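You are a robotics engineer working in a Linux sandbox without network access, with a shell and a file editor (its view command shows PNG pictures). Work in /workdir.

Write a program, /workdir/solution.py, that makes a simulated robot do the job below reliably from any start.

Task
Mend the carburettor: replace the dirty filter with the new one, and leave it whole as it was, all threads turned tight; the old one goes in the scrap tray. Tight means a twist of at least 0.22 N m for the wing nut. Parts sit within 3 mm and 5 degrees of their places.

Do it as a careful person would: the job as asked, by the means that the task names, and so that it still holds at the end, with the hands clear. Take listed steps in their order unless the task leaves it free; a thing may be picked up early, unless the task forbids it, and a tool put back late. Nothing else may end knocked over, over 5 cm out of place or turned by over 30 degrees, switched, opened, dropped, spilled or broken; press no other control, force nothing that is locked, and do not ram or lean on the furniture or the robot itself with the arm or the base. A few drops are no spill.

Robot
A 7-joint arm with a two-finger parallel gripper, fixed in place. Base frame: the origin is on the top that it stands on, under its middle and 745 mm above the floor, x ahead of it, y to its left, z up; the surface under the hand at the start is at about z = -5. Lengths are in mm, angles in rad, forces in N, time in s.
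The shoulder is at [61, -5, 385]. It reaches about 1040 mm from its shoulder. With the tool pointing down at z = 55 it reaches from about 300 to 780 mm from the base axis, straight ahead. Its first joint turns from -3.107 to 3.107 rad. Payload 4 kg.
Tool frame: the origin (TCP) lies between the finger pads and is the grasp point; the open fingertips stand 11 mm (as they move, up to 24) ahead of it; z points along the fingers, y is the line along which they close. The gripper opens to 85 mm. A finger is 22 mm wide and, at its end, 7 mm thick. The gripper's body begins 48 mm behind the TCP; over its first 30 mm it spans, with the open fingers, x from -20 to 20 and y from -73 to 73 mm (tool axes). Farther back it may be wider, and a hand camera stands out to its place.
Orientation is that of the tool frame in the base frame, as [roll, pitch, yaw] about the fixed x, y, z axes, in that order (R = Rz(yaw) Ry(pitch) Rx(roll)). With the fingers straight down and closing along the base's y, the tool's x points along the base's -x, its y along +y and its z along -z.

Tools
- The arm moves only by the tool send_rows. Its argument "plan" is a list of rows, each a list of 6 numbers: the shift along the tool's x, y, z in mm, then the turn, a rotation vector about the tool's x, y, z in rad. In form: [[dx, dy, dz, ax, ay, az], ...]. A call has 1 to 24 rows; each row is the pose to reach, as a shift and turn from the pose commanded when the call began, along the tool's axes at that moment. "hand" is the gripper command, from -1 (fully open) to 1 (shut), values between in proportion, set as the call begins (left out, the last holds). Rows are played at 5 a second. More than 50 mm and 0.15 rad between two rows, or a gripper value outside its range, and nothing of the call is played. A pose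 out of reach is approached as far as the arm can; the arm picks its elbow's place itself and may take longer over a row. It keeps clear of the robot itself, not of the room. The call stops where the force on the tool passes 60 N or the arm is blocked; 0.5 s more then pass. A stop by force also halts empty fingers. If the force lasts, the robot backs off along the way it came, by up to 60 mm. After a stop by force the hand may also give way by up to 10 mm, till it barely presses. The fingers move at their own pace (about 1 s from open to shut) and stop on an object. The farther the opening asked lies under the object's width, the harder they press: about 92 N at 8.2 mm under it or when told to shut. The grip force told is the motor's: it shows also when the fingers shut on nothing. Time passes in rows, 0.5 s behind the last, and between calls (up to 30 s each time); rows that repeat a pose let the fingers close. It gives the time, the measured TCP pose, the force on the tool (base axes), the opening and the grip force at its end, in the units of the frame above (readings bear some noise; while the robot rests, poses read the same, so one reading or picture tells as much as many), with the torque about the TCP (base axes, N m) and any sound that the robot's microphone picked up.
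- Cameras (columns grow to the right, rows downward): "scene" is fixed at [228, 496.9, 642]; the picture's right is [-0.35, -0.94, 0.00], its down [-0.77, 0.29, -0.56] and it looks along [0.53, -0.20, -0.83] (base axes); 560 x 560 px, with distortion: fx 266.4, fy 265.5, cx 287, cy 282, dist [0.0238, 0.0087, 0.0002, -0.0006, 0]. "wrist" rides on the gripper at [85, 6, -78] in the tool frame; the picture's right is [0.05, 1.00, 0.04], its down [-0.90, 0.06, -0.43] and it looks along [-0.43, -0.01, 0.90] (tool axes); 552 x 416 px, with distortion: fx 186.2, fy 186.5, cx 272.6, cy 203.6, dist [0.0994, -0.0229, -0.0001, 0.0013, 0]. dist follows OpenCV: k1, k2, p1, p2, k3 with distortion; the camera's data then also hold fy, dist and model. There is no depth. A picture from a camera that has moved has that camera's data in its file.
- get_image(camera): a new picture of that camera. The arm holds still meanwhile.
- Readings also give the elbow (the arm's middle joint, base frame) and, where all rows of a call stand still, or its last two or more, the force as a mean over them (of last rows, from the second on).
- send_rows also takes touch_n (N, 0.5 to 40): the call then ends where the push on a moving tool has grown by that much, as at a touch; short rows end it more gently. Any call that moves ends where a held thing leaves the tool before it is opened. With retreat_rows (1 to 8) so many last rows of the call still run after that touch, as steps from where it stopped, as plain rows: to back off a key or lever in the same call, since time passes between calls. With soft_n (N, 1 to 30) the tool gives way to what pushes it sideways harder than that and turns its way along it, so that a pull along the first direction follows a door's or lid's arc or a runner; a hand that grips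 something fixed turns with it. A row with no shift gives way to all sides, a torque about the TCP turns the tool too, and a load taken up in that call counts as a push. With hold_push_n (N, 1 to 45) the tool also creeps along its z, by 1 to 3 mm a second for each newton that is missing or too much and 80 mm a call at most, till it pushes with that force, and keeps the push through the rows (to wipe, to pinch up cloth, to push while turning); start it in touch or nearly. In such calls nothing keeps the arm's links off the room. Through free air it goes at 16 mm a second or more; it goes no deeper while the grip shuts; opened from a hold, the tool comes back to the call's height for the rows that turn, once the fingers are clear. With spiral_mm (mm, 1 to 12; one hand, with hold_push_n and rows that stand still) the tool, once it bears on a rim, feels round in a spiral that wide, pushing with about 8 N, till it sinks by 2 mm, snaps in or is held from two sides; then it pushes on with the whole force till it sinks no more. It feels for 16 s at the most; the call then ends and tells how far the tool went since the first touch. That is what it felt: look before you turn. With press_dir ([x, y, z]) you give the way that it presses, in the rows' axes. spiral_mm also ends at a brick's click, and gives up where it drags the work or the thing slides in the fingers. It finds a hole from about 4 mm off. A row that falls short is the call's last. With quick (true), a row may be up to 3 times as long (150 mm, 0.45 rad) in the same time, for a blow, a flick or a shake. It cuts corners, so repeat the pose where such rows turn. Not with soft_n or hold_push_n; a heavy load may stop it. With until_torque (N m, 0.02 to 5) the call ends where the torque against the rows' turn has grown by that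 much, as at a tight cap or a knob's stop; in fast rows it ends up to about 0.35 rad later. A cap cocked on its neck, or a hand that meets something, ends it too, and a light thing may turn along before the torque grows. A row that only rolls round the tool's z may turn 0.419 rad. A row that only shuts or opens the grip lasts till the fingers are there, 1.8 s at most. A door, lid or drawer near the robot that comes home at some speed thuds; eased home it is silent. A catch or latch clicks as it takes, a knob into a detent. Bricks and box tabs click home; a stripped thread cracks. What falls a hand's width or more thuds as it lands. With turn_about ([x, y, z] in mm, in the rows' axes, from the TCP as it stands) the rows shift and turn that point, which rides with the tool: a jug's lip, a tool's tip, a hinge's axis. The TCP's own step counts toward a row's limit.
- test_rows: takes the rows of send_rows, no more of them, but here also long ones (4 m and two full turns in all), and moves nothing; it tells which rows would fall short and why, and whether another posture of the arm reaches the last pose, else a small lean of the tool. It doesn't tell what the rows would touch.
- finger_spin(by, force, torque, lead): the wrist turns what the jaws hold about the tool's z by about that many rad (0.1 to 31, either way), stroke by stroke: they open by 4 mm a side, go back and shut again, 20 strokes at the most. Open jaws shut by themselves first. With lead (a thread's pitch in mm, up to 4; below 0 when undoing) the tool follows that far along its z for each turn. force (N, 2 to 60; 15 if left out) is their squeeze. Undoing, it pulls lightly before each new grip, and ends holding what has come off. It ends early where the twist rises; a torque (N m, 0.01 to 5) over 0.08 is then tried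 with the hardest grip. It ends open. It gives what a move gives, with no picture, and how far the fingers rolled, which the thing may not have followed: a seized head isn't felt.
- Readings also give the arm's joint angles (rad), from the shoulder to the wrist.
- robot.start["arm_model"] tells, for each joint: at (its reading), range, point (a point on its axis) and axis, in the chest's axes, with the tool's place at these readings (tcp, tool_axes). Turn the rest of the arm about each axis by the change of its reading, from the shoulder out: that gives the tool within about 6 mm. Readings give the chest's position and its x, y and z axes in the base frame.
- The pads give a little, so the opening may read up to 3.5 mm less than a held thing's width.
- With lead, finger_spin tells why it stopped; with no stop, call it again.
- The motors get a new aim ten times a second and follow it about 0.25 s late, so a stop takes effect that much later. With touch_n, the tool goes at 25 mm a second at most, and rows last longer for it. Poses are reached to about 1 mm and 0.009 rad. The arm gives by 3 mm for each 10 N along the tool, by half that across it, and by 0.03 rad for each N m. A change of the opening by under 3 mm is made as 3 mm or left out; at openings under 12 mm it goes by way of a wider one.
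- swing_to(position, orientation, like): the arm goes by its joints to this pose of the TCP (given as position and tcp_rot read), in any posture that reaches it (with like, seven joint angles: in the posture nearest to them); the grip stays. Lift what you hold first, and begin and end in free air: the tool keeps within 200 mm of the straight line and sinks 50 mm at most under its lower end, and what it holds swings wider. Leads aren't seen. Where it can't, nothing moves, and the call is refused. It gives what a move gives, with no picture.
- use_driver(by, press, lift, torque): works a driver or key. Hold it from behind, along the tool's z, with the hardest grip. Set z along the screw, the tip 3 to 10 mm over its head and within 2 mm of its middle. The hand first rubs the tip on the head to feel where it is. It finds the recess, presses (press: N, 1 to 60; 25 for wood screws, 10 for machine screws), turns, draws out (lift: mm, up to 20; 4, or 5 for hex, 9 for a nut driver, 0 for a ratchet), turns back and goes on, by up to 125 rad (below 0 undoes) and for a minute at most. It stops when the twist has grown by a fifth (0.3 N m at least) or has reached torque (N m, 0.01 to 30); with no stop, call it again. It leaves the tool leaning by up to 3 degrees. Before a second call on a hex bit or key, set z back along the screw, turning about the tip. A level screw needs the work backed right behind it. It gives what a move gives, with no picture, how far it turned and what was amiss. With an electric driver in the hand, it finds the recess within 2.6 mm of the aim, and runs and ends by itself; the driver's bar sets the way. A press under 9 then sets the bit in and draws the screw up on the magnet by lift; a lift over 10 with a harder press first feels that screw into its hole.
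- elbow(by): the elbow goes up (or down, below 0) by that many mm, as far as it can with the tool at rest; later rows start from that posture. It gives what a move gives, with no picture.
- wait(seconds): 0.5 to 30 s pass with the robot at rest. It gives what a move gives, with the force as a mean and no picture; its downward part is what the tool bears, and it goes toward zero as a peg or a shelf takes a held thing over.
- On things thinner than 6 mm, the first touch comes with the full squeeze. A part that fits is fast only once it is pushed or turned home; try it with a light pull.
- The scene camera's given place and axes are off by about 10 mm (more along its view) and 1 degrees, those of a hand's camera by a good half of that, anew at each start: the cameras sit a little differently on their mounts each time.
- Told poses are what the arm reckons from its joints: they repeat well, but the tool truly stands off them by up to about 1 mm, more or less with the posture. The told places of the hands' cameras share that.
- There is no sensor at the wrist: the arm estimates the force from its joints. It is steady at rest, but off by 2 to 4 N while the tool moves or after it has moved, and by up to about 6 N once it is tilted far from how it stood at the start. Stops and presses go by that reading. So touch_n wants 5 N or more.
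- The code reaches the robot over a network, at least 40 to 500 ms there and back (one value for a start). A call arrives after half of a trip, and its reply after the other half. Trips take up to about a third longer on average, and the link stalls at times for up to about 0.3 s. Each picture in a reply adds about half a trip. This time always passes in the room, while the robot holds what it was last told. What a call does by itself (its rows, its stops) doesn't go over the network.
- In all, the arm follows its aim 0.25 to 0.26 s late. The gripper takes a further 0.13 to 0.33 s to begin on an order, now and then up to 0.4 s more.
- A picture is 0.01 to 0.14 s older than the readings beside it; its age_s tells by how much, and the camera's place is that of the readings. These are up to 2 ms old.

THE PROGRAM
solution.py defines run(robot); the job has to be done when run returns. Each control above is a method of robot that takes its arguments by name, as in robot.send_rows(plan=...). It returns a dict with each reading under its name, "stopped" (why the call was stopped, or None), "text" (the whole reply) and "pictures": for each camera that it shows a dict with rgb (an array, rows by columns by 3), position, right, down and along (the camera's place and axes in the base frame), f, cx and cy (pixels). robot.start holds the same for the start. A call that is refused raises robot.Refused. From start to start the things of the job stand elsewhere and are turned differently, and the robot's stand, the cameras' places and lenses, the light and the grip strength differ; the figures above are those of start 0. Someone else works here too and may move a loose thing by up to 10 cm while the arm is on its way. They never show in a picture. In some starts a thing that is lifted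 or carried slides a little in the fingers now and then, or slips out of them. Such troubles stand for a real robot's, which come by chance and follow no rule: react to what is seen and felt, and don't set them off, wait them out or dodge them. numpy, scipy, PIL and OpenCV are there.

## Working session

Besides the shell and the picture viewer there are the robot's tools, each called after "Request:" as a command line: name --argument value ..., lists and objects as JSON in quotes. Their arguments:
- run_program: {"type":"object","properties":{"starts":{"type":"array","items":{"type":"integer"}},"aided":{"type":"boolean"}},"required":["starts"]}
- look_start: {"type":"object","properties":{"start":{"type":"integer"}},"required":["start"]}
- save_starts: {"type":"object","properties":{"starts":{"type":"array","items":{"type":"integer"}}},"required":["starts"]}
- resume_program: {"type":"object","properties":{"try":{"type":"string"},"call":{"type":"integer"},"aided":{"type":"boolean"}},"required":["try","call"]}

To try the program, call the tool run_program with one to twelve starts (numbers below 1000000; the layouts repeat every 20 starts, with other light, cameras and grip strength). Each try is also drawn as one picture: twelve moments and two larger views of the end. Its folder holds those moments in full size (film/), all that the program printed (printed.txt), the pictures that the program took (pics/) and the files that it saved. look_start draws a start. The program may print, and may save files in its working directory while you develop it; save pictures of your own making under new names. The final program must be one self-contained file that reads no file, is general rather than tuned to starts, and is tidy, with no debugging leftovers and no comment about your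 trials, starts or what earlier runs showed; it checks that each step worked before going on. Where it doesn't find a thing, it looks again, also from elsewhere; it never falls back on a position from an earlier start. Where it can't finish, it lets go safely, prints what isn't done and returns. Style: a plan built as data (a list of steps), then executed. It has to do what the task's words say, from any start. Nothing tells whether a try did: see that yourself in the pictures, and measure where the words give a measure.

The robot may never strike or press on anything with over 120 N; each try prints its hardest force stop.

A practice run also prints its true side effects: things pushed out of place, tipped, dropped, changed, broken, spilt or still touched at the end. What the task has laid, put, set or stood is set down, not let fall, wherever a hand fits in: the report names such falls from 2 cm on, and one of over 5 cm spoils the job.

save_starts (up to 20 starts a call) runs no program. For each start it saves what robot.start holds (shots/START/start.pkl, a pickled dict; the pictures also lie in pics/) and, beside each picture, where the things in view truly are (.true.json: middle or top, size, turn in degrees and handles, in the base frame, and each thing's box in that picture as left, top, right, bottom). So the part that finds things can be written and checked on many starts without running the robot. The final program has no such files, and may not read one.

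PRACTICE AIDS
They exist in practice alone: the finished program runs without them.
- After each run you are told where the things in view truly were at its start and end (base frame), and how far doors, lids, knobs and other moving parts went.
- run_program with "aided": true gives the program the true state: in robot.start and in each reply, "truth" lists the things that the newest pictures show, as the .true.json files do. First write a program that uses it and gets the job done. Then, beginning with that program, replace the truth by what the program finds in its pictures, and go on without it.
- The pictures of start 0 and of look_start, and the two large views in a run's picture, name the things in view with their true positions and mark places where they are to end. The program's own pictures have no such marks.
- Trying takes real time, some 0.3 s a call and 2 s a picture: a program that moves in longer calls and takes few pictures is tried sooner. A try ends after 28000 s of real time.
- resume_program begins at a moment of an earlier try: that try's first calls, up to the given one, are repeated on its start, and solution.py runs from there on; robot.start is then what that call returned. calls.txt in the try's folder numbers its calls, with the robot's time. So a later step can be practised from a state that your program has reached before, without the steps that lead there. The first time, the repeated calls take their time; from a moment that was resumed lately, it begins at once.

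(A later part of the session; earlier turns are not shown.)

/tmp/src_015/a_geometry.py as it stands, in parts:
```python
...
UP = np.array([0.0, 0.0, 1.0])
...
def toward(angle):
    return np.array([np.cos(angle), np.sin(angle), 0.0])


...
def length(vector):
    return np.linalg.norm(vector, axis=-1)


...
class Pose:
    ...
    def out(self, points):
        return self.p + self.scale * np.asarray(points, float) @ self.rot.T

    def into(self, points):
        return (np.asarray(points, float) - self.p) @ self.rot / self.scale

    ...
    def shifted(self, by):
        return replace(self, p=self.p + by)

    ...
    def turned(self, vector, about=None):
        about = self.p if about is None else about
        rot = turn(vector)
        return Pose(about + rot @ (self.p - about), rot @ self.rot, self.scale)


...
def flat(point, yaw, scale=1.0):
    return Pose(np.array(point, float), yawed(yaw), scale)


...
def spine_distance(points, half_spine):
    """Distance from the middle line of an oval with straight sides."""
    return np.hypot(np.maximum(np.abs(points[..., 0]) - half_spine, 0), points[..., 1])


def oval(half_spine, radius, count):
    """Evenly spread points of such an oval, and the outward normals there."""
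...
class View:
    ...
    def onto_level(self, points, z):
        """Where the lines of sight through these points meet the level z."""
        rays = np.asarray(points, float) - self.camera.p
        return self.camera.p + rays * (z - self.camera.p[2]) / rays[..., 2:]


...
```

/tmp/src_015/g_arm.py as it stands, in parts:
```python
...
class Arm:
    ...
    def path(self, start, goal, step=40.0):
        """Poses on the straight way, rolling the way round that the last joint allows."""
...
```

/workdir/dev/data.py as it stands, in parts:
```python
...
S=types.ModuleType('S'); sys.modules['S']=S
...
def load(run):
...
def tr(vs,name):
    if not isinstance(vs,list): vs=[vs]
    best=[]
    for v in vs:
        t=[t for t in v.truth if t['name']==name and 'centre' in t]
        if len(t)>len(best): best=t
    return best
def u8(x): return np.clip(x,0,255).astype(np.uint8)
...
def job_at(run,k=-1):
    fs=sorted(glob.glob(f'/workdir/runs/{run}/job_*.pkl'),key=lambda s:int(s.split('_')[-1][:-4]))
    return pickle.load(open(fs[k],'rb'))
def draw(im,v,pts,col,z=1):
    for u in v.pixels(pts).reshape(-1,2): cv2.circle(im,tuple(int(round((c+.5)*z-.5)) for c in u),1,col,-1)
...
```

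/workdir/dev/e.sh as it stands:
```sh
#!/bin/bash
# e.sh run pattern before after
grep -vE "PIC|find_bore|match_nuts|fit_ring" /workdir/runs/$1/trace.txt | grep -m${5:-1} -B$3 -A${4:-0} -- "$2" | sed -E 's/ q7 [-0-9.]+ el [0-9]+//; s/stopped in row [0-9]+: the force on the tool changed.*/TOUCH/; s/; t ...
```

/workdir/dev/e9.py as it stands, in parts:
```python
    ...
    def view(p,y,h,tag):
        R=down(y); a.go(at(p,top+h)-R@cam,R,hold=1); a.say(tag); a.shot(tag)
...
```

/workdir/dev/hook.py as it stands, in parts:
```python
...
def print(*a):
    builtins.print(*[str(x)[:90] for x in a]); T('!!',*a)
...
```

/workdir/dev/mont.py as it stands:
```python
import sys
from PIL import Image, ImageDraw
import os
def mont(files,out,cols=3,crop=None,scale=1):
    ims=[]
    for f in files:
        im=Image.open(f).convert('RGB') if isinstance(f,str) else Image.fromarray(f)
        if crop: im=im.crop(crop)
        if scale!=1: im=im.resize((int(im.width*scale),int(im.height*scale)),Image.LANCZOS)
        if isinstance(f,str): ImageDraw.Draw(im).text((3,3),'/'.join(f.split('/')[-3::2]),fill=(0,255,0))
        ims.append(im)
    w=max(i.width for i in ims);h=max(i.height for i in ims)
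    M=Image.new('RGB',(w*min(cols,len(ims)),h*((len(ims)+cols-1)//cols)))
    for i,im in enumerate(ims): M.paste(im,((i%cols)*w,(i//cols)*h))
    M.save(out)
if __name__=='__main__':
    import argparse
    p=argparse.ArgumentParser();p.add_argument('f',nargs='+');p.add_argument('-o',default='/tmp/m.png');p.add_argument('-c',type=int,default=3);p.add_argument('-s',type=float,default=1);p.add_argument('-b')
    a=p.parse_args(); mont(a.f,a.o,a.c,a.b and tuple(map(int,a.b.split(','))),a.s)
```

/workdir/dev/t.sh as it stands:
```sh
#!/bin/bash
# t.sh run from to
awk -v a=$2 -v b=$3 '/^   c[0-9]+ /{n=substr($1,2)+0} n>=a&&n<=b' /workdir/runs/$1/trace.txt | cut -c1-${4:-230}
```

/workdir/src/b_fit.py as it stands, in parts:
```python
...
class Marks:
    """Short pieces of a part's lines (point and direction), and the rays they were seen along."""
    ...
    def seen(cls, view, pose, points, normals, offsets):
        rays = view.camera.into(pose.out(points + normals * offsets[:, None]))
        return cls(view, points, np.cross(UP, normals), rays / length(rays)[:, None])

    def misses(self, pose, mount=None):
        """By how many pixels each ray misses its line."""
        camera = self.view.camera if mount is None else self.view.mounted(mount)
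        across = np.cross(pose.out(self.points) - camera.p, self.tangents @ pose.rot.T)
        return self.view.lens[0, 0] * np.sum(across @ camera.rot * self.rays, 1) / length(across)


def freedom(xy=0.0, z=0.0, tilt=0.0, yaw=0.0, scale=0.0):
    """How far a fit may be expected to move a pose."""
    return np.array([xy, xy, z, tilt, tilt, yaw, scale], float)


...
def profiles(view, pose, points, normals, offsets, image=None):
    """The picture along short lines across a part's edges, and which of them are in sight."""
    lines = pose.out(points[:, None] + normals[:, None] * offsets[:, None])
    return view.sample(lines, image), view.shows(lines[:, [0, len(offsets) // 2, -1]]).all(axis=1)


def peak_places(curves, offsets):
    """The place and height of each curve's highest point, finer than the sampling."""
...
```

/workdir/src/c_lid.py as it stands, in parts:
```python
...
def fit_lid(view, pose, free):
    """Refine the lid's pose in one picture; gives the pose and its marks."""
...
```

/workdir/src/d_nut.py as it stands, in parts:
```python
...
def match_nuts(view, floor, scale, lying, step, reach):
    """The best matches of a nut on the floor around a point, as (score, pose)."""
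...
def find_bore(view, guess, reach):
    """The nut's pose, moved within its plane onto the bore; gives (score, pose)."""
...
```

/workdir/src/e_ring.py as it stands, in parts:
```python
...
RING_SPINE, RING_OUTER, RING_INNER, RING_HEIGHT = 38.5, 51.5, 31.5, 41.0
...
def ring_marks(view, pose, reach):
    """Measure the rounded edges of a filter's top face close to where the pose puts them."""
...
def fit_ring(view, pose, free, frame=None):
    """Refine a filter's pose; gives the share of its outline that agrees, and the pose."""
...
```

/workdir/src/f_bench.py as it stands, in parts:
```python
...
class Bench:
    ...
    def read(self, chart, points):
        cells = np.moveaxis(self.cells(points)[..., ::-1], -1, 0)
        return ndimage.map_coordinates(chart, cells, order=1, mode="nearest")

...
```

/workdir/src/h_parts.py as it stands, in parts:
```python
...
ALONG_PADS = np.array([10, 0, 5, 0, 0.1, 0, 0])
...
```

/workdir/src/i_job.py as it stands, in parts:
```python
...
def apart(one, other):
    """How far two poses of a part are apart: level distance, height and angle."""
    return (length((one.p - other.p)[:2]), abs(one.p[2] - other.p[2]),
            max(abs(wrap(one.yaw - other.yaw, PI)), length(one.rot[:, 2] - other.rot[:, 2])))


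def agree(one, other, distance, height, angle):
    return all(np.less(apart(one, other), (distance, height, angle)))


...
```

```bash
cd /workdir && cat > /tmp/a.py <<'E'
import sys; sys.path.insert(0,'/workdir/dev')
from data import *
ims=[]
for run,idx in (('017_start9',(38,48)),('017_start3',(36,38))):
    vs=load('runs/'+run); j=job_at(run)
    for i in idx:
        v=vs[i]; t=tr(v,'dirty filter')[0]; s=j.seat.scale
        g=flat(np.array(t['centre'])+[0,0,19.5*s],np.radians(t['yaw']),s)
        sh,p=fit_ring(v,g,freedom(3,1,0,0.01)); m,n=ring_marks(v,p,4)
        eye=p.into(v.camera.p); ok=np.abs(m.misses(p))<1.3*v.lens[0,0]/length(eye)
        im=cv2.resize(u8(255*(v.rgb/255)**0.7),None,fx=1.5,fy=1.5)
        pts=v.camera.out(m.rays*100)
        draw(im,v,pts[ok],(0,255,0),1.5); draw(im,v,pts[~ok],(255,0,0),1.5); draw(im,v,p.out(m.points[~ok]),(0,0,255),1.5)
        print(sh,n,len(ok),ok.sum()); ims.append(im)
mont(ims,'/tmp/m.png',2)
E
python3 /tmp/a.py; grep -h thread_holds runs/017_start6/trace.txt | cut -c1-150 | sed -n '1,4p;14,18p'; grep -h thread_holds/feel runs/017_start[045]/trace.txt | grep start_thread | cut -c1-170
```

```text
0.525 37 37 21
0.65 36 36 26
0.83 100 100 84
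0.723404255319149 47 47 35
   c83 unscrew/thread_holds/feel t 197.5 [ 315.  -593.4  160.4] y23.2 t0.0 F [0.5, -0.6, 1.0] Mz -0.35 w 13.3 g 53.9 q7 1.10 el 521
   c133 unscrew/thread_holds/feel t 332.6 [ 227.  -675.8  150.8] y13.9 t0.3 F [-0.9, -0.6, 1.4] Mz -0.22 w 13.3 g 54.4 q7 1.35 el 512 stopped in row 5
   c134 take_off_nut/unscrew/thread_holds t 334.5 [ 227.  -675.8  150.8] y13.9 t0.3 F [0.0, -2.0, 0.0] Mz -0.22 w 13.3 g 54.9 q7 1.34 el 513
   c138 unscrew/thread_holds/feel t 347.0 [ 227.9 -675.7  152. ] y14.1 t0.2 F [2.0, 0.8, 1.3] Mz -0.12 w 13.3 g 54.8 q7 1.34 el 512 stopped in row 5: 
   c323 start_thread/thread_holds/feel t 652.1 [542.1 296.3 144.5] y-92.7 t0.1 F [-1.4, 0.7, 1.4] Mz 0.02 w 13.7 g 91.5 q7 -2.17 el 654 stopped in row 5: the force on the
   c415 start_thread/thread_holds/feel t 851.0 [616.4 207.  144.3] y-104.0 t0.0 F [-0.4, -0.7, 0.8] Mz -0.04 w 13.7 g 92.0 q7 -2.54 el 609 stopped in row 5: the force on 
   c309 start_thread/thread_holds/feel t 589.5 [ 631.6 -224.2  140.4] y-145.6 t0.1 F [-1.1, -1.6, 0.8] Mz 0.03 w 13.3 g 70.7 q7 -2.32 el 613 stopped in row 5: the force o
   c425 start_thread/thread_holds/feel t 814.7 [ 623.3 -338.5  140.8] y-155.3 t0.0 F [-0.4, 0.8, 0.6] Mz -0.29 w 13.3 g 70.6 q7 -2.38 el 567 stopped in row 5: the force o
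   c297 start_thread/thread_holds/feel t 578.5 [ 570.5 -223.9  147.9] y-148.2 t0.1 F [0.8, -2.3, -0.3] Mz 0.12 w 12.8 g 43.1 q7 -2.29 el 659 stopped in row 5: the force o
   c375 start_thread/thread_holds/feel t 752.1 [ 567.9 -343.1  148. ] y-158.4 t0.1 F [0.1, -1.6, -0.6] Mz 0.2 w 14.0 g 44.0 q7 -2.09 el 624 stopped in row 5: the force on
```

View /tmp/m.png

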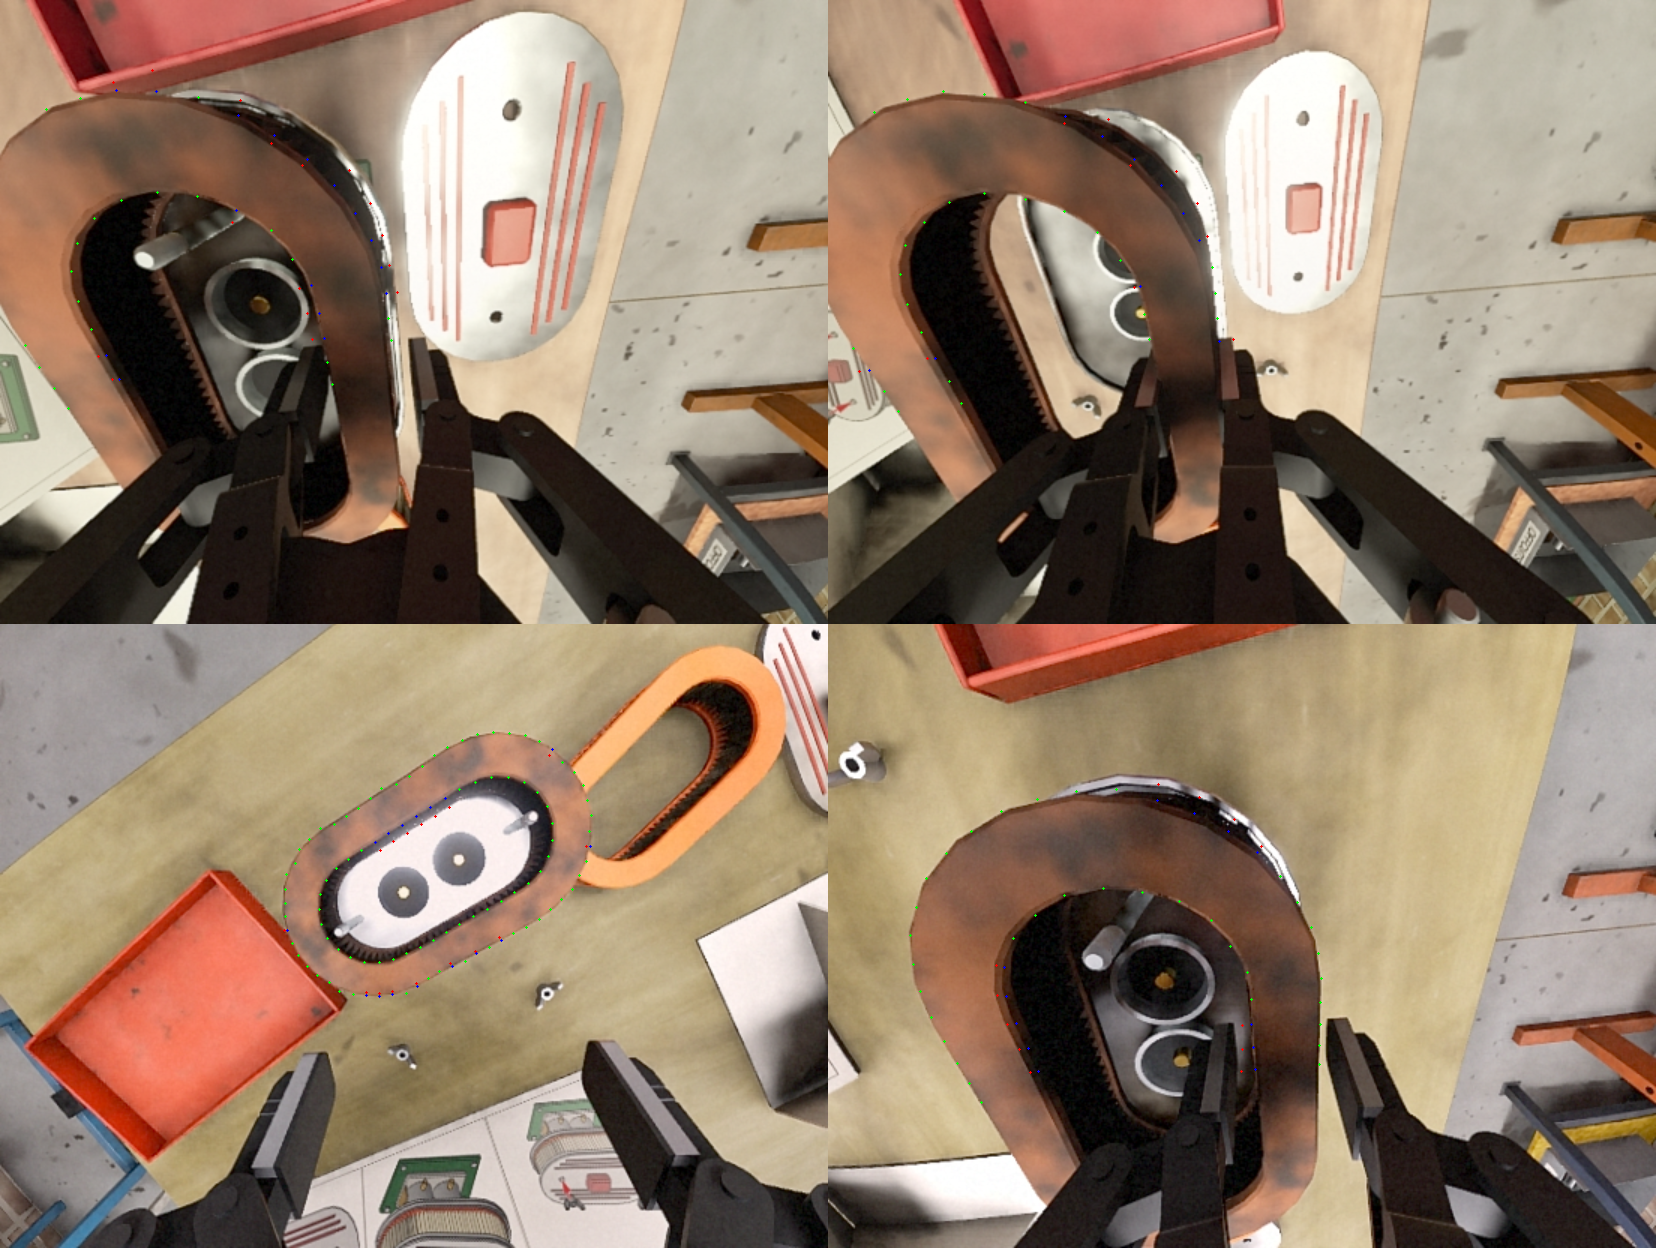

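```bash
cd /workdir && cat > dev/ringset.py <<'E'
import sys; sys.path.insert(0,'/workdir/dev')
from data import *
import re
D=[]
for run in sorted(glob.glob('runs/01[4789]*')+glob.glob('runs/02*')):
    if not glob.glob(run+'/job_*'): continue
    vs=load(run); j=job_at(run[5:]); s=j.seat.scale; k=None; seen=set()
    for l in open(run+'/trace.txt'):
        m=re.match(r'   c\d+ PIC (\d+)',l)
        if m: k=int(m[1])
        m=re.match(r' \* (measure|track) (\w+ filter)',l)
        if m and k not in seen:
            v=vs[k]; t=tr(v,m[2]); seen.add(k)
            if not t or t[0]['tilt']>1: continue
            t=t[0]; g=flat(np.array(t['centre'])+[0,0,19.7*s],np.radians(t['yaw']),s)
            kind='measure' if m[1]=='measure' else 'held' if 'sense' in v.tag else 'open'
            if kind=='open' and length((g.p-v.tool.p)[:2])>70: continue
            v.rgb=v.rgb.astype(np.uint8); v.truth=None
            D.append((run[5:],k,m[2],kind,v,g))
pickle.dump(D,open('/tmp/rings.pkl','wb')); print(len(D))
E
python3 dev/ringset.py; cat > /tmp/rb.py <<'E'
import sys; sys.path.insert(0,'/workdir/dev')
from data import *
D=pickle.load(open('/tmp/rings.pkl','rb'))
for d in D: d[4].rgb=d[4].rgb.astype(np.float32)
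def variant(off,d0,prior,thr,b0=0.4,b1=0.8):
    def ring_marks(view, pose, reach):
        outer, outward = oval(RING_SPINE, RING_OUTER, 60)
        inner, inward = oval(RING_SPINE, RING_INNER, 40)
        points, normals = np.r_[outer, inner], np.r_[outward, -inward]
        offsets = np.arange(-9.0, reach + 1.1, 0.5)
        colours, in_sight = profiles(view, pose, points, normals, offsets)
        g=length(ndimage.gaussian_filter1d(np.log(colours+off), 1.0, axis=1, order=1, mode="nearest"))
        rises=g/(g+d0)*np.exp(-(offsets/(prior*reach))**2)
        near = offsets >= -reach
        tops=g==ndimage.maximum_filter1d(g,3,axis=1)
        pick=np.argmax((rises*tops)[:,near],axis=1)
        win=np.abs(np.arange(near.sum())-pick[:,None])<=1
        shifts, steepness = peak_places(g[:, near]*win, offsets[near])
        sights = pose.into(view.camera.p) - points
        shifts += b0 + b1 * np.minimum(np.sum(sights * normals, axis=1) / np.abs(sights[:, 2]), 0)
        smooth=(g*(offsets<shifts[:,None]-3.5)).max(axis=1)
        good = in_sight & (steepness > thr) & (smooth<steepness)
        return Marks.seen(view, pose, points[good], normals[good], shifts[good]), in_sight.sum()
    return ring_marks
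def bench(name):
    print('==',name)
    for nm in ('dirty filter','new filter'):
        for kind in ('measure','open','held'):
            R=[]; rng=np.random.default_rng(0)
            for run,k,n,kd,v,g in D:
                if n!=nm or kd!=kind: continue
                if kind=='measure': sh,p=fit_ring(v,g.shifted(rng.normal(0,2,3)),freedom(10,10,0.1,0.1)); F=[fit_ring(v,g.shifted(toward(a)*r),freedom(10,10,.1,.1)) for a,r in ((0,20),(2,40))]
                elif kind=='open': sh,p=fit_ring(v,g,freedom(10,0,0,0.01)); F=[fit_ring(v,g.shifted(g.rot[:,0]*r),freedom(10,0,0,.01)) for r in (-25,25)]
                else:
                    sh,p=fit_ring(v,g.shifted(v.tool.rot@(rng.normal(0,2,3)*[1,0,1])),ALONG_PADS,v.tool)
                    F=[fit_ring(v,g.turned(v.tool.rot[:,1]*a,v.tool.out([0,0,15])).shifted(v.tool.rot[:,0]*r),ALONG_PADS,v.tool) for a,r in ((.3,9),(.3,-9),(-.3,9),(-.3,-9))]
                fa=max([0]+[s for s,q in F if not agree(q,g,5,5,0.1)])
                R.append([sh,fa,sh-fa,*apart(p,g)[:2],np.degrees(apart(p,g)[2])])
            R=np.array(R); q=lambda c,*a:' '.join('%.2f'%x for x in np.percentile(R[:,c],a))
            print('%-6s %-8s n%3d share %s | false %s | gap %s | xy %s z %s ang %s'%(nm[:5],kind,len(R),q(0,0,10,50),q(1,50,100),q(2,0,10),q(3,50,100),q(4,50,100),q(5,50,90,100)))
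if __name__=='__main__':
    bench('now')
    for a in ((20,0.05,1.5,0.03),(40,0.1,2,0.03)):
        S.ring_marks=variant(*a); bench(a)
E
time python3 /tmp/rb.py
```

```text
271
== now
dirty  measure  n 34 share 0.76 0.82 0.88 | false 0.46 0.59 | gap 0.26 0.32 | xy 0.72 2.27 z 0.35 1.57 ang 1.67 3.32 5.06
dirty  open     n 38 share 0.47 0.68 0.79 | false 0.55 0.62 | gap 0.00 0.17 | xy 0.62 1.41 z 0.00 0.00 ang 0.46 1.01 1.36
dirty  held     n 59 share 0.53 0.59 0.76 | false 0.40 0.63 | gap 0.03 0.19 | xy 0.53 1.75 z 0.31 1.19 ang 0.41 1.23 2.42
new f  measure  n 36 share 0.94 0.99 1.00 | false 0.48 0.70 | gap 0.28 0.46 | xy 0.66 2.04 z 0.79 1.79 ang 0.77 1.25 1.99
new f  open     n 38 share 0.83 0.89 0.99 | false 0.55 0.64 | gap 0.25 0.34 | xy 0.67 3.19 z 0.00 0.00 ang 0.35 0.71 1.11
new f  held     n 66 share 0.69 0.80 0.89 | false 0.40 0.64 | gap 0.18 0.35 | xy 0.70 1.87 z 0.47 1.64 ang 0.46 1.04 1.87
== (20, 0.05, 1.5, 0.03)
dirty  measure  n 34 share 0.95 0.97 0.99 | false 0.36 0.51 | gap 0.46 0.55 | xy 0.62 2.57 z 0.77 2.26 ang 1.00 2.05 2.84
dirty  open     n 38 share 0.68 0.83 0.90 | false 0.56 0.64 | gap 0.20 0.26 | xy 0.65 1.47 z 0.00 0.00 ang 0.43 0.85 1.06
dirty  held     n 59 share 0.62 0.72 0.85 | false 0.40 0.60 | gap 0.23 0.30 | xy 0.56 1.96 z 0.50 1.47 ang 0.40 1.07 2.17
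new f  measure  n 36 share 0.96 0.98 1.00 | false 0.34 0.61 | gap 0.37 0.51 | xy 0.96 2.06 z 0.80 2.06 ang 1.41 2.13 2.50
new f  open     n 38 share 0.91 0.94 0.98 | false 0.50 0.64 | gap 0.28 0.35 | xy 0.72 2.79 z 0.00 0.00 ang 0.36 0.83 0.89
new f  held     n 66 share 0.73 0.84 0.93 | false 0.37 0.59 | gap 0.26 0.42 | xy 0.51 1.75 z 0.45 1.81 ang 0.36 0.84 2.41
== (40, 0.1, 2, 0.03)
dirty  measure  n 34 share 0.65 0.93 0.98 | false 0.35 0.46 | gap 0.19 0.53 | xy 0.67 4.21 z 0.71 3.38 ang 1.26 2.10 8.20
dirty  open     n 38 share 0.55 0.73 0.87 | false 0.55 0.60 | gap 0.10 0.27 | xy 0.67 1.47 z 0.00 0.00 ang 0.48 0.85 1.06
dirty  held     n 59 share 0.60 0.65 0.78 | false 0.33 0.53 | gap 0.20 0.30 | xy 0.50 1.98 z 0.52 1.37 ang 0.39 1.13 2.23
new f  measure  n 36 share 0.96 0.97 1.00 | false 0.34 0.59 | gap 0.37 0.52 | xy 0.90 2.04 z 0.82 1.93 ang 1.29 1.84 2.39
new f  open     n 38 share 0.87 0.90 0.97 | false 0.50 0.64 | gap 0.29 0.33 | xy 0.68 2.75 z 0.00 0.00 ang 0.38 0.90 1.12
new f  held     n 66 share 0.69 0.78 0.88 | false 0.35 0.56 | gap 0.24 0.34 | xy 0.58 1.76 z 0.48 1.91 ang 0.39 0.89 2.48
real	1m43.365s
user	1m43.179s
sys	0m0.368s
```

```bash
cd /workdir && cat > /tmp/rb2.py <<'E'
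exec(open('/tmp/rb.py').read().split("if __name__")[0])
S.ring_marks=rm=variant(12,0.05,1.5,0.035,0,0)
for nm in ('dirty filter','new filter'):
  for kinds in (('measure',),('held',)):
    X=[]
    for run,k,n,kd,v,g in D:
        if n!=nm or kd not in kinds: continue
        sh,p=fit_ring(v,g,freedom(0.3,0,0,0.01)); m,_=rm(v,p,4)
        hit=p.into(v.onto_level(v.camera.out(m.rays*100),p.p[2])); nrm=np.cross(m.tangents,UP)
        s=p.into(v.camera.p)-m.points
        X.append(np.c_[np.sum(s*nrm,1)/s[:,2],np.sum((hit-m.points)*nrm,1),spine_distance(m.points,RING_SPINE)>40])
    X=np.vstack(X)
    for o in (0,1):
        print(nm[:5],kinds,o,' '.join('%5.2f'%np.median(X[(X[:,2]==o)&(abs(X[:,0]-c)<0.1),1]) if ((X[:,2]==o)&(abs(X[:,0]-c)<0.1)).sum()>8 else '     ' for c in np.arange(-1.6,1.7,0.2)))
print(' '*20,' '.join('%5.1f'%c for c in np.arange(-1.6,1.7,0.2)))
E
python3 /tmp/rb2.py
```

```text
dirty ('measure',) 0                                                        0.07  0.42                                    
dirty ('measure',) 1                               -0.01 -0.19  0.06                                                      
dirty ('held',) 0                                     -0.02 -0.10 -0.16  0.29 -0.07 -0.15 -0.13 -0.10                  
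dirty ('held',) 1        0.21  0.29  0.27  0.14  0.14 -0.04 -0.02  0.06 -0.05                                          
new f ('measure',) 0                                                 -0.27  0.02  0.33                                    
new f ('measure',) 1                               -0.04 -0.15 -0.21 -0.45                                                
new f ('held',) 0                                     -0.01 -0.07 -0.27  0.01 -0.10 -0.12 -0.06 -0.13                  
new f ('held',) 1        0.64  0.37  0.12  0.11 -0.02 -0.04  0.03  0.01  0.04                                          
                      -1.6  -1.4  -1.2  -1.0  -0.8  -0.6  -0.4  -0.2  -0.0   0.2   0.4   0.6   0.8   1.0   1.2   1.4   1.6
```

```bash
cd /workdir && for a in "12,0.05,1.5,0.035,0,0" "20,0.03,1.5,0.025,0,0"; do python3 -c "
exec(open('/tmp/rb.py').read().split('if __name__')[0])
S.ring_marks=variant($a); bench('$a')" > "/tmp/o_$a" & done; wait; cat /tmp/o_*; rm /tmp/o_*
```

```text
== 12,0.05,1.5,0.035,0,0
dirty  measure  n 34 share 0.93 0.98 0.99 | false 0.36 0.49 | gap 0.51 0.53 | xy 0.75 2.02 z 0.64 2.01 ang 0.81 1.48 1.93
dirty  open     n 38 share 0.70 0.83 0.90 | false 0.56 0.67 | gap 0.20 0.25 | xy 0.70 1.63 z 0.00 0.00 ang 0.44 0.80 1.56
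dirty  held     n 59 share 0.67 0.78 0.87 | false 0.38 0.56 | gap 0.24 0.29 | xy 0.49 2.00 z 0.45 1.62 ang 0.48 1.14 2.02
new f  measure  n 36 share 0.95 0.99 1.00 | false 0.35 0.62 | gap 0.32 0.51 | xy 0.97 2.23 z 0.66 2.34 ang 1.37 2.09 3.22
new f  open     n 38 share 0.93 0.95 0.98 | false 0.53 0.68 | gap 0.26 0.35 | xy 0.70 2.55 z 0.00 0.00 ang 0.36 0.88 1.20
new f  held     n 66 share 0.76 0.83 0.96 | false 0.37 0.51 | gap 0.30 0.45 | xy 0.56 1.72 z 0.55 1.79 ang 0.43 0.99 2.24
== 20,0.03,1.5,0.025,0,0
dirty  measure  n 34 share 0.95 0.98 0.99 | false 0.35 0.53 | gap 0.47 0.51 | xy 0.77 1.98 z 0.58 1.86 ang 0.82 1.42 1.98
dirty  open     n 38 share 0.78 0.83 0.91 | false 0.57 0.67 | gap 0.20 0.24 | xy 0.67 1.65 z 0.00 0.00 ang 0.38 0.77 1.52
dirty  held     n 59 share 0.70 0.78 0.89 | false 0.45 0.67 | gap 0.20 0.29 | xy 0.49 2.01 z 0.47 1.63 ang 0.51 1.11 2.08
new f  measure  n 36 share 0.95 0.99 1.00 | false 0.37 0.58 | gap 0.37 0.51 | xy 0.94 2.26 z 0.66 2.32 ang 1.29 2.04 3.23
new f  open     n 38 share 0.93 0.96 0.99 | false 0.54 0.68 | gap 0.28 0.35 | xy 0.69 2.52 z 0.00 0.00 ang 0.36 0.85 1.17
new f  held     n 66 share 0.76 0.84 0.96 | false 0.38 0.59 | gap 0.30 0.43 | xy 0.56 1.74 z 0.54 1.81 ang 0.41 1.00 2.25
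```

```bash
cd /workdir && grep -E "thread_holds|unscrew" runs/017_start6/trace.txt | sed -E 's/ q7 [-0-9.]+ el [0-9]+//; s/^ +//' | sed -n '18,32p' | cut -c1-150; dev/t.sh 017_start6 298 312 170 | grep -v PIC; python3 - <<'E'
import re,glob
for r in sorted(glob.glob('/workdir/runs/017_*')):
    print(r[-6:],[ (re.search(r'stopped in row (\d+)',l) or [0,'-'])[1] for l in open(r+'/trace.txt') if 'thread_holds/feel' in l])
E
sed -n 296,300p runs/017_start6/calls.txt | cut -c1-400
```

```text
c70 unscrew/stroke/roll t 156.8 [ 313.7 -593.5  149.9] y23.4 t0.4 F [-3.6, 2.6, 0.9] Mz -0.17 w 14.0 g 54.3
c71 unscrew/swing_back/set_opening t 159.3 [ 313.7 -593.5  149.9] y23.8 t0.4 F [-1.1, -1.0, 0.8] Mz -0.14 w 44.8 g 0.0
c72 unscrew/swing_back/roll t 162.4 [ 315.  -593.1  149.7] y-156.9 t0.1 F [-0.9, 0.3, 0.9] Mz -0.03 w 44.8 g 0.1
c73 unscrew/stroke/roll t 166.6 [ 313.8 -593.5  150.9] y23.3 t0.3 F [-2.0, 3.7, 1.5] Mz -0.21 w 14.0 g 54.4
c74 unscrew/swing_back/set_opening t 169.0 [ 313.8 -593.5  150.9] y23.4 t0.4 F [0.5, 0.5, 1.7] Mz -0.21 w 44.8 g 0.1
c75 unscrew/swing_back/roll t 172.3 [ 315.3 -593.   150.1] y-156.6 t0.2 F [0.2, -0.2, 1.0] Mz -0.18 w 44.8 g 0.1
c76 unscrew/stroke/roll t 176.7 [ 313.6 -593.4  150.8] y23.2 t0.4 F [-3.3, 4.5, 2.3] Mz -0.2 w 14.0 g 54.9
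c77 unscrew/swing_back/set_opening t 179.1 [ 313.5 -593.4  150.8] y23.3 t0.4 F [-0.8, 0.6, 1.7] Mz -0.29 w 44.8 g 0.0
c78 unscrew/swing_back/roll t 182.2 [ 315.7 -593.3  150.9] y-156.9 t0.2 F [-0.4, 0.9, 1.0] Mz -0.08 w 44.8 g 0.0
c79 unscrew/stroke/roll t 186.4 [ 314.2 -593.7  152. ] y23.5 t0.3 F [-1.8, 1.3, 1.7] Mz -0.19 w 14.0 g 54.9
c80 unscrew/swing_back/set_opening t 188.0 [ 315.1 -592.8  151.7] y23.4 t0.3 F [0.4, -1.4, 1.6] Mz -0.16 w 44.8 g 0.1
c81 unscrew/swing_back/roll t 191.3 [ 315.7 -593.5  151.1] y-156.7 t0.1 F [0.3, -0.2, 2.0] Mz -0.15 w 44.8 g 0.0
c82 unscrew/stroke/roll t 195.7 [ 313.2 -594.1  153.6] y23.0 t0.4 F [-2.9, 0.1, 8.7] Mz -0.3 w 12.9 g 54.2
c83 unscrew/thread_holds/feel t 197.5 [ 315.  -593.4  160.4] y23.2 t0.0 F [0.5, -0.6, 1.0] Mz -0.35 w 13.3 g 53.9
c104 unscrew/grip_on_stud/set_opening t 239.5 [ 205.7 -595.6  171.7] y-76.0 t0.4 F [0.4, -0.6, 1.1] Mz -0.23 w 44.1 g 0.2
   c298 start_thread/thread_holds/feel t 660.5 [ 313.6 -592.4  150.9] y168.6 t0.1 F [-1.0, -5.6, -6.7] Mz -0.03 w 14.0 g 54.9 q7 -2.03 el 596
   c299 bring_over/rise_for/move t 661.8 [ 313.6 -592.4  151. ] y168.7 t0.3 F [5.4, -18.9, -21.2] Mz -0.01 w 14.0 g 54.4 q7 -2.04 el 594
!! screw the left wing nut tight: the arm falls short
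   c300 bring_over/rise_for/move t 664.3 [ 320.1 -594.5  218.1] y168.7 t1.4 F [1.4, 0.1, -0.1] Mz 0.07 w 0.0 g 44.1 q7 -2.05 el 624 stopped in row 3: the held thing left 
   c301 attempt/let_go/set_opening t 665.7 [ 319.6 -594.9  216.1] y168.8 t1.5 F [0.9, 0.4, 2.0] Mz 0.05 w 14.0 g 0.0 q7 -2.05 el 625
   c302 attempt/attempt/let_go t 666.9 [ 319.6 -594.9  216.2] y168.8 t1.5 F [0.9, 0.5, 2.1] Mz 0.04 w 14.0 g 0.0 q7 -2.05 el 625
   c303 travel/rise_for/move t 668.4 [ 319.  -595.3  254.5] y168.8 t1.5 F [0.8, -0.6, 1.0] Mz -0.18 w 14.0 g 0.0 q7 -2.05 el 636
   c304 look_at/travel/move t 673.0 [ 293.7 -540.9  254.9] y-66.2 t14.3 F [1.0, -2.0, 0.6] Mz -0.01 w 14.0 g 0.0 q7 -0.14 el 722
   c305 look_at/travel/move t 676.6 [ 294.  -541.   194.6] y-66.3 t14.3 F [0.5, -0.3, 1.2] Mz 0.15 w 14.0 g 0.0 q7 -0.15 el 699
   c306 <genexpr>/look_at/set_opening t 678.6 [ 294.  -541.   194.7] y-66.3 t14.3 F [0.6, -0.3, 1.2] Mz 0.14 w 85.0 g 0.0 q7 -0.15 el 698
      match_nuts False 1.0 0.48 [  95.3 -658.3    7.6] y96.3 t0.0
      match_nuts True 1.0 0.52 [  96.3 -660.4    4. ] y-95.3 t90.0
      match_nuts False 1.0 0.46 [ 217.7 -499.6  131. ] y132.4 t0.0
      match_nuts True 1.0 0.46 [ 274.7 -627.2  127.3] y12.0 t90.0
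   c308 look_at/travel/move t 683.1 [ 272.  -535.8  171.7] y-113.5 t0.4 F [-0.6, 0.1, 0.7] Mz -0.06 w 85.0 g 0.0 q7 -0.77 el 660
      match_nuts False 0.5 0.37 [ 248.8 -601.3  130.7] y27.1 t0.0
      match_nuts True 0.5 0.23 [ 243.1 -598.7  127.1] y-152.4 t90.0
      find_bore 0.08
 * measure left wing nut None d None TRUE [315.0, -593.0, 134.0] y149.0 t0 z[125.0, 143.0]
   c310 look_at/travel/move t 686.0 [ 209.3 -552.2  171.8] y-74.2 t0.1 F [-0.2, -0.5, 2.0] Mz -0.07 w 85.0 g 0.1 q7 -0.09 el 660
      match_nuts False 0.5 0.37 [ 236.9 -619.4  130.7] y42.1 t0.0
      match_nuts True 0.5 0.26 [ 223.9 -616.8  127.1] y-152.4 t90.0
      find_bore 0.06
 * measure left wing nut None d None TRUE [315.0, -593.0, 134.0] y149.0 t0 z[125.0, 143.0]
   c312 look_at/travel/move t 688.2 [ 233.4 -607.7  171.9] y-73.8 t0.0 F [0.6, 0.5, 1.8] Mz -0.1 w 85.0 g 0.1 q7 -0.08 el 617
start0 ['4', '5', '4', '4', '4', '-', '5', '5', '5', '-', '5', '5']
start1 ['-', '5', '5', '-', '5', '5']
start2 ['5', '4', '-', '4', '5', '4', '4', '5', '-']
start3 ['4', '4', '4', '4', '4', '4', '-', '5', '5', '4', '4', '-', '5', '5']
start4 ['5', '-', '5', '5', '5', '5', '-', '5', '5']
start5 ['4', '4', '4', '-', '-', '5', '5']
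start6 ['-', '5', '5', '-', '-', '-']
start7 ['4', '4', '4', '4', '4', '-', '4', '5', '4', '4', '4', '-', '5', '5']
start8 ['-', '-', '5', '5']
start9 ['4', '4', '4', '4', '4', '-', '4', '-']
296 657.3 s send_rows
297 658.7 s send_rows
298 660.5 s send_rows
299 661.8 s send_rows
300 664.3 s send_rows
```

```bash
cd /workdir && cat > /tmp/a.py <<'E'
import sys; sys.path.insert(0,'/workdir/dev')
from data import *
import re
for r in sorted(glob.glob('/workdir/runs/017_*')):
    t=open(r+'/trace.txt').read().split('=====')
    j=job_at(r.split('/')[-1]); vs=load(r); E=[]
    for v in vs:
        if 'close_up' in v.tag and tr(v,'air cleaner lid') and tr(v,'air cleaner lid')[0]['centre'][2]>90:
            for n in j.nuts:
                d=v.camera.p-n.stud
                if length(d[:2])<75 and all(length(np.array(q['centre'])-n.stud)>20 for q in tr(v,'wing nut')):
                    s,p=match_nuts(v,n.stud-UP*4,j.seat.scale,False,0.5,14)[0]; b,p=find_bore(v,p,3)
                    E.append('%.2f/%.2f/%.0f'%(s,b,length((p.p-n.stud)[:2])))
    low=[(float(re.search(r'tool z (\S+)',s.split('* lower')[-1])[1]),float(re.search(r'lower/feel t \S+ \[ *\S+ +\S+ +([\d.]+)',s.split('* lower')[-1])[1])) for s in t if s.startswith(' screw')]
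    print(r[-6:],'s %.3f'%j.seat.scale,'off',[s.count('unscrew/stroke') for s in t if 'unscrew' in s],'on',[s.count('run_down/stroke') for s in t if 'run_down' in s],'touch',['%.1f'%(b-a) for a,b in low],E)
E
python3 /tmp/a.py; dev/e.sh 017_start7 '!!' 3 6 2;  dev/e.sh 017_start0 '!!' 3 9 1
```

```text
start0 s 1.001 off [14, 13] on [13, 13] touch ['-1.0', '-1.0'] ['0.33/0.05/7', '0.19/0.05/21', '0.30/0.13/6', '0.20/0.03/21']
start1 s 0.988 off [9, 11] on [10, 10] touch ['-2.7', '-2.8'] ['0.28/0.04/6', '0.16/0.13/7', '0.29/0.02/6', '0.17/0.12/7']
start2 s 1.006 off [12, 14] on [] touch [] ['0.32/0.18/7', '0.18/0.06/21']
start3 s 0.969 off [15, 13] on [14, 14] touch ['-0.7', '-0.5'] ['0.31/0.29/7', '0.14/0.00/13', '0.29/0.18/5', '0.15/0.13/7']
start4 s 0.989 off [10, 14] on [14, 13] touch ['-0.2', '0.1'] ['0.33/0.21/7', '0.16/0.14/6', '0.33/0.05/6', '0.16/0.15/7']
start5 s 1.031 off [12, 10] on [11, 11] touch ['-2.0', '-1.6'] ['0.28/0.02/7', '0.16/0.13/7', '0.26/0.07/7', '0.16/0.15/7']
start6 s 1.037 off [10, 11] on [10] touch ['-2.0', '-2.1'] ['0.32/0.15/7', '0.16/0.03/21', '0.31/0.09/7', '0.17/0.04/22', '0.09/-0.00/14', '0.13/0.00/26', '0.27/0.11/19', '0.30/0.11/18']
start7 s 0.984 off [14, 14] on [13, 13] touch ['-1.2', '1.7'] ['0.30/0.15/7', '0.15/0.07/6', '0.28/0.09/6', '0.14/0.11/6']
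start8 s 1.010 off [10, 9] on [10, 10] touch ['-2.3', '-2.4'] ['0.30/0.05/6', '0.17/0.16/7', '0.29/0.13/7', '0.19/0.13/7']
start9 s 1.010 off [15, 11] on [] touch [] ['0.30/0.14/5', '0.14/0.16/7']
 * measure lid [ 697.7 -140.8 20.7] y-84.4 t1.1 d [-0.4 -1.4 -0.7] TRUE [698, -140, 25] y95.0 t0 z[13, 37]
 * track lid [ 697.7 -140.8 20.7] y-84.4 t1.1 d [-0.4 -1.4 -0.7] TRUE [698, -140, 25] y95.0 t0 z[13, 37]
 c303 bring_over/rise_for/move t 648.7 [ 697.7 -139.6 137. ] y5.6 t0.2 F [-0.4, -0.4, 0.8] Mz 0.04 w 0.0 g 26.3 stopped in row 6: the held thing left the tool
!! put the lid back: stopped in row 6: the held thing left the tool
 c304 attempt/let_go/set_opening t 650.2 [ 697.7 -139.7 137. ] y5.6 t0.2 F [-0.8, -0.4, 1] Mz 0.07 w 14.0 g 0.0
 c305 attempt/attempt/let_go t 653.8 [ 697.9 -139.9 200.1] y5.6 t0.2 F [0.2, 0.9, 0.4] Mz -0.24 w 14.0 g 0.0
 c306 look_at/travel/move t 655.7 [ 643.6 -131.7 192. ] y-12.3 t14.4 F [-0.5, -0.5, 0.6] Mz 0.07 w 14.0 g 0.0
 c307 <genexpr>/look_at/set_opening t 657.7 [ 643.7 -131.7 191.6] y-12.2 t14.3 F [-0.3, -0.7, 1] Mz 0.09 w 85.3 g 0.0
 c309 look_at/travel/move t 662.1 [698.7 -83. 79.4] y-92.6 t14.4 F [-0.3, 1.8, 1] Mz -0.02 w 85.3 g 0.0
 c310 look_at/travel/move t 663.6 [699.1 -83. 69.6] y-92.5 t14.4 F [0.9, 2.4, 0.5] Mz -0.08 w 85.3 g 0.1
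--
 * measure lid [ 697.4 -139.5 20.4] y-84.4 t1.1 d [-0.4 -0.6 -1.2] TRUE [698, -139, 25] y95.0 t0 z[13, 37]
 * track lid [ 697.4 -139.5 20.4] y-84.4 t1.1 d [-0.4 -0.6 -1.2] TRUE [698, -139, 25] y95.0 t0 z[13, 37]
 c323 bring_over/rise_for/move t 685.9 [ 697.2 -138.9 138.6] y5.5 t0.2 F [1.3, -1, 0.7] Mz -0.05 w 0.0 g 26.0 stopped in row 6: the held thing left the tool
!! put the lid back: stopped in row 6: the held thing left the tool
 c324 attempt/let_go/set_opening t 687.4 [ 697.5 -138.9 138.9] y5.5 t0.2 F [1.2, -0.9, 1] Mz -0.02 w 14.0 g 0.0
 c325 attempt/attempt/let_go t 691.0 [ 697.4 -138.7 199.8] y5.5 t0.2 F [0.2, 0.7, 0.1] Mz -0.16 w 14.0 g 0.0
 c326 look_at/travel/move t 692.7 [ 642.8 -131. 191.5] y-12.6 t14.3 F [-1.1, 0.3, 1] Mz -0.2 w 14.0 g 0.1
 c327 <genexpr>/look_at/set_opening t 694.8 [ 643. -130.9 191.2] y-12.5 t14.2 F [-1.2, 0.4, 1.2] Mz -0.2 w 85.3 g 0.0
 c329 look_at/travel/move t 699.0 [700.4 -83.6 79.8] y-92.3 t14.2 F [1.2, -0.5, 1] Mz -0.13 w 85.3 g 0.0
 c330 look_at/travel/move t 700.6 [699.5 -83.8 69.8] y-92.3 t14.2 F [0.7, 0.3, 0.5] Mz 0.0 w 85.3 g 0.0

 * track right wing nut [453.7 177.1 155.4] y-49.5 t0.2 d [0. 0. 0.] TRUE [455, 177, 156] y-49.0 t0 z[147, 164]
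 c177 put_down/bring_over/move t 395.0 [454.4 177.3 172.6] y-49.5 t0.5 F [0.4, -0.3, 0.9] Mz -0.11 w 13.7 g 91.6
 c178 put_down/bring_over/move t 399.6 [455. 176.7 71.3] y-49.5 t0.5 F [-0.1, -1.4, 1.1] Mz -0.03 w 0.0 g 37.6 stopped in row 21: the held thing left the tool
!! take off the right wing nut: stopped in row 21: the held thing left the tool
 c179 attempt/let_go/set_opening t 400.9 [454.8 176.6 71.3] y-49.5 t0.5 F [-0.2, -1.3, 1.3] Mz -0.03 w 14.0 g 0.2
 c180 attempt/attempt/let_go t 406.3 [454.7 177. 189.9] y-49.5 t0.5 F [0.4, -1, 0.9] Mz -0.05 w 14.0 g 0.1
 c181 attempt/attempt/let_go t 407.5 [455.3 176.8 200.3] y-49.5 t0.5 F [0.6, -0.4, -0.2] Mz -0.13 w 14.0 g 0.2
 c182 travel/rise_for/move t 408.7 [455. 176.7 226.8] y-49.5 t0.5 F [0.3, -1.6, 0.3] Mz -0.21 w 14.0 g 0.0
 c183 look_at/travel/move t 411.6 [395. 153.7 226.8] y24.3 t14.1 F [0.6, -0.7, 1.4] Mz 0.07 w 14.0 g 0.0
 c184 <genexpr>/look_at/set_opening t 413.6 [395.1 153.8 226.5] y24.3 t14.1 F [0.7, -0.7, 1.4] Mz 0.07 w 85.3 g 0.0
 c186 look_at/travel/move t 418.7 [409.8 246.4 125. ] y-56.5 t0.3 F [-0.2, -0.7, 0] Mz 0.1 w 85.3 g 0.2
 c187 look_at/travel/move t 420.4 [409.5 245.8 105.1] y-56.5 t0.3 F [-0.2, 0.7, 0.6] Mz -0.11 w 85.3 g 0.1
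 * measure right wing nut [452.7 172.7 3.7] y150.4 t0.0 d [-1. -1.5 0. ] TRUE [453, 173, 3] y-29.0 t0 z[-5, 12]
```

```bash
cd /workdir && cat > /tmp/a.py <<'E'
import sys; sys.path.insert(0,'/workdir/dev')
from data import *
import re
for run in sorted(glob.glob('runs/01[7]*')):
    vs=load(run); j=job_at(run[5:]); s=j.seat.scale; o=[]
    for l in open(run+'/trace.txt'):
        m=re.match(r'   c\d+ PIC (\d+)',l)
        if m: k=int(m[1])
        if l.startswith(' * measure lid'):
            v=vs[k]; m=re.match(r' \* measure lid \[(.*?)\] y(\S+)',l)
            if not m: o.append('None%d'%k); continue
            p=flat([float(x) for x in m[1].split()],np.radians(float(m[2])),s)
            p,mk=fit_lid(v,p,freedom(10,10,.1,.1)); ok=np.abs(mk.misses(p))<1
            o.append('%s%d/%d'%('h' if 'sense' in v.tag else '',ok[np.abs(mk.tangents[:,0])<.5].sum(),ok.sum()))
    print(run[9:],*o)
E
python3 /tmp/a.py; for r in runs/017_start[0134578]; do grep -A3 -h "run_down/stroke.*torque" $r/trace.txt | grep -E "stroke|tighten" | sed -E 's/.*(stroke|tighten).* y([-0-9.]+) .*Mz (\S+) w (\S+).*/\1 \2 \3 \4;/' | tr '\n' ' '; echo; done; grep -h -B1 "run_down/set_opening" runs/017_*/trace.txt | grep tighten | sed -E 's/.*Mz (\S+) w (\S+) g (\S+).*/\1 \2 \3;/' | tr '\n' ' '; grep -hiE "sound|crack|thud|click" runs/017_*/trace.txt | sed -E 's/.* el [0-9]+//' | sort | uniq -c
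```

```text
start0 12/84 8/65 6/55 h6/45 h6/45 h6/48 h6/49 12/84 12/84 8/65 6/54 h6/45 h6/45 h6/44 h6/44 12/84
start1 12/84 6/62 6/55 h6/43 h6/43 h6/43 h6/43 h6/43 12/84 12/84 8/64 6/55 h6/44 h6/45 h6/44 h6/44 12/84
start2 12/77 8/63 6/55 h6/43 h6/43 h6/43 h6/43 12/81 0/56 0/53 0/49 7/62 9/62 7/61 6/52 h6/44 h6/43 h6/44 h6/44
start3 12/84 8/64 6/54 h6/44 h6/44 h6/47 h6/44 12/84 12/84 8/64 6/52 h6/43 h6/46 h6/44 h6/44 12/84
start4 12/83 6/60 6/51 h6/42 h6/42 h6/42 h6/42 12/84 12/82 6/59 6/51 h6/42 h6/42 h6/42 h6/42 12/84
start5 12/84 6/60 6/51 h6/42 h6/42 h6/42 h6/42 12/84 12/84 6/61 6/51 h6/42 h6/42 h6/42 h6/42 12/84
start6 12/79 4/34 6/36 h6/34 h6/36 h6/38 h6/40 12/84 12/84 6/48 6/45 h6/35 h6/37 h6/38 h6/34 h6/31 12/77
start7 12/84 8/64 6/51 h6/42 h6/42 h6/42 h6/42 12/84 12/84 8/64 6/53 h6/42 12/84 8/64 6/54 h6/43 12/84 8/64 6/53 h6/42 h6/42 h6/42 h6/42 12/84
start8 12/84 8/67 6/54 h6/43 h6/43 h6/43 h6/43 12/84 12/84 8/66 6/52 h6/43 h6/43 h6/45 h6/45 12/84
start9 12/81 7/63 6/49 h6/42 h6/42 h6/42 h6/42 11/83
stroke -23.8 -0.11 13.0; tighten -24.5 0.18 13.0; tighten -26.2 0.52 13.0; tighten -28.1 0.37 13.0; stroke -46.4 -0.22 13.3; tighten -46.6 0.4 13.3; tighten -48.6 0.4 13.7; tighten -50.1 0.43 13.7; 
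stroke 23.6 -0.42 12.7; tighten 22.9 -0.01 12.4; tighten 21.5 0.22 12.4; tighten 20.3 0.41 12.4; stroke 16.5 -0.28 12.4; tighten 16.0 0.09 12.4; tighten 14.5 0.42 12.4; tighten 13.2 0.49 12.4; 
stroke 62.6 -0.46 12.5; tighten 61.8 0.02 12.5; tighten 60.4 0.26 12.5; tighten 59.0 0.26 12.5; stroke 22.7 -0.38 12.5; tighten 21.9 0.18 12.5; tighten 20.7 0.4 12.5; tighten 18.7 0.45 12.5; 
stroke -69.3 -0.05 13.3; tighten -70.1 0.43 13.3; tighten -71.9 0.42 13.3; tighten -73.8 0.46 13.3; stroke 60.6 -0.46 12.5; tighten 60.5 0.2 12.5; tighten 59.3 0.45 12.5; tighten 57.4 0.49 12.5; stroke -120.1 -0.03 12.5; tighten -120.9 0.29 12.5; tighten -122.6 0.31 12.5; tighten -124.1 0.13 12.5; 
stroke 42.4 -0.08 12.8; tighten 41.8 0.58 12.8; tighten 40.1 0.63 13.2; tighten 38.4 0.57 13.2; stroke 2.8 -0.08 13.2; tighten 2.3 0.49 12.8; tighten 0.9 0.58 12.8; tighten -0.7 0.59 13.2; 
stroke 43.3 -0.58 12.7; tighten 42.4 -0.02 12.5; tighten 41.1 0.26 12.5; tighten 39.7 0.55 12.5; stroke 19.0 -0.16 12.5; tighten 18.2 0.23 12.5; tighten 16.5 0.32 12.5; tighten 14.8 0.16 12.5; 
stroke 65.4 -0.4 12.8; tighten 64.5 0.01 12.8; tighten 63.0 0.02 12.8; tighten 61.6 0.41 12.8; stroke 41.2 -0.17 13.2; tighten 40.4 0.18 13.2; tighten 38.6 0.07 13.2; tighten 37.2 0.17 13.2; 
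0.74 13.3 91.6; 0.82 13.0 91.6; 0.71 12.4 70.7; 0.71 12.7 70.6; 0.78 12.9 68.2; 0.8 12.9 67.3; 0.75 12.9 70.6; 0.75 12.9 70.6; 0.75 13.2 44.1; 0.72 13.2 43.9; 0.78 13.6 54.8; 0.73 12.5 74.1; 0.75 12.5 74.4; 0.71 12.8 49.4; 1.03 13.2 49.6; 
```

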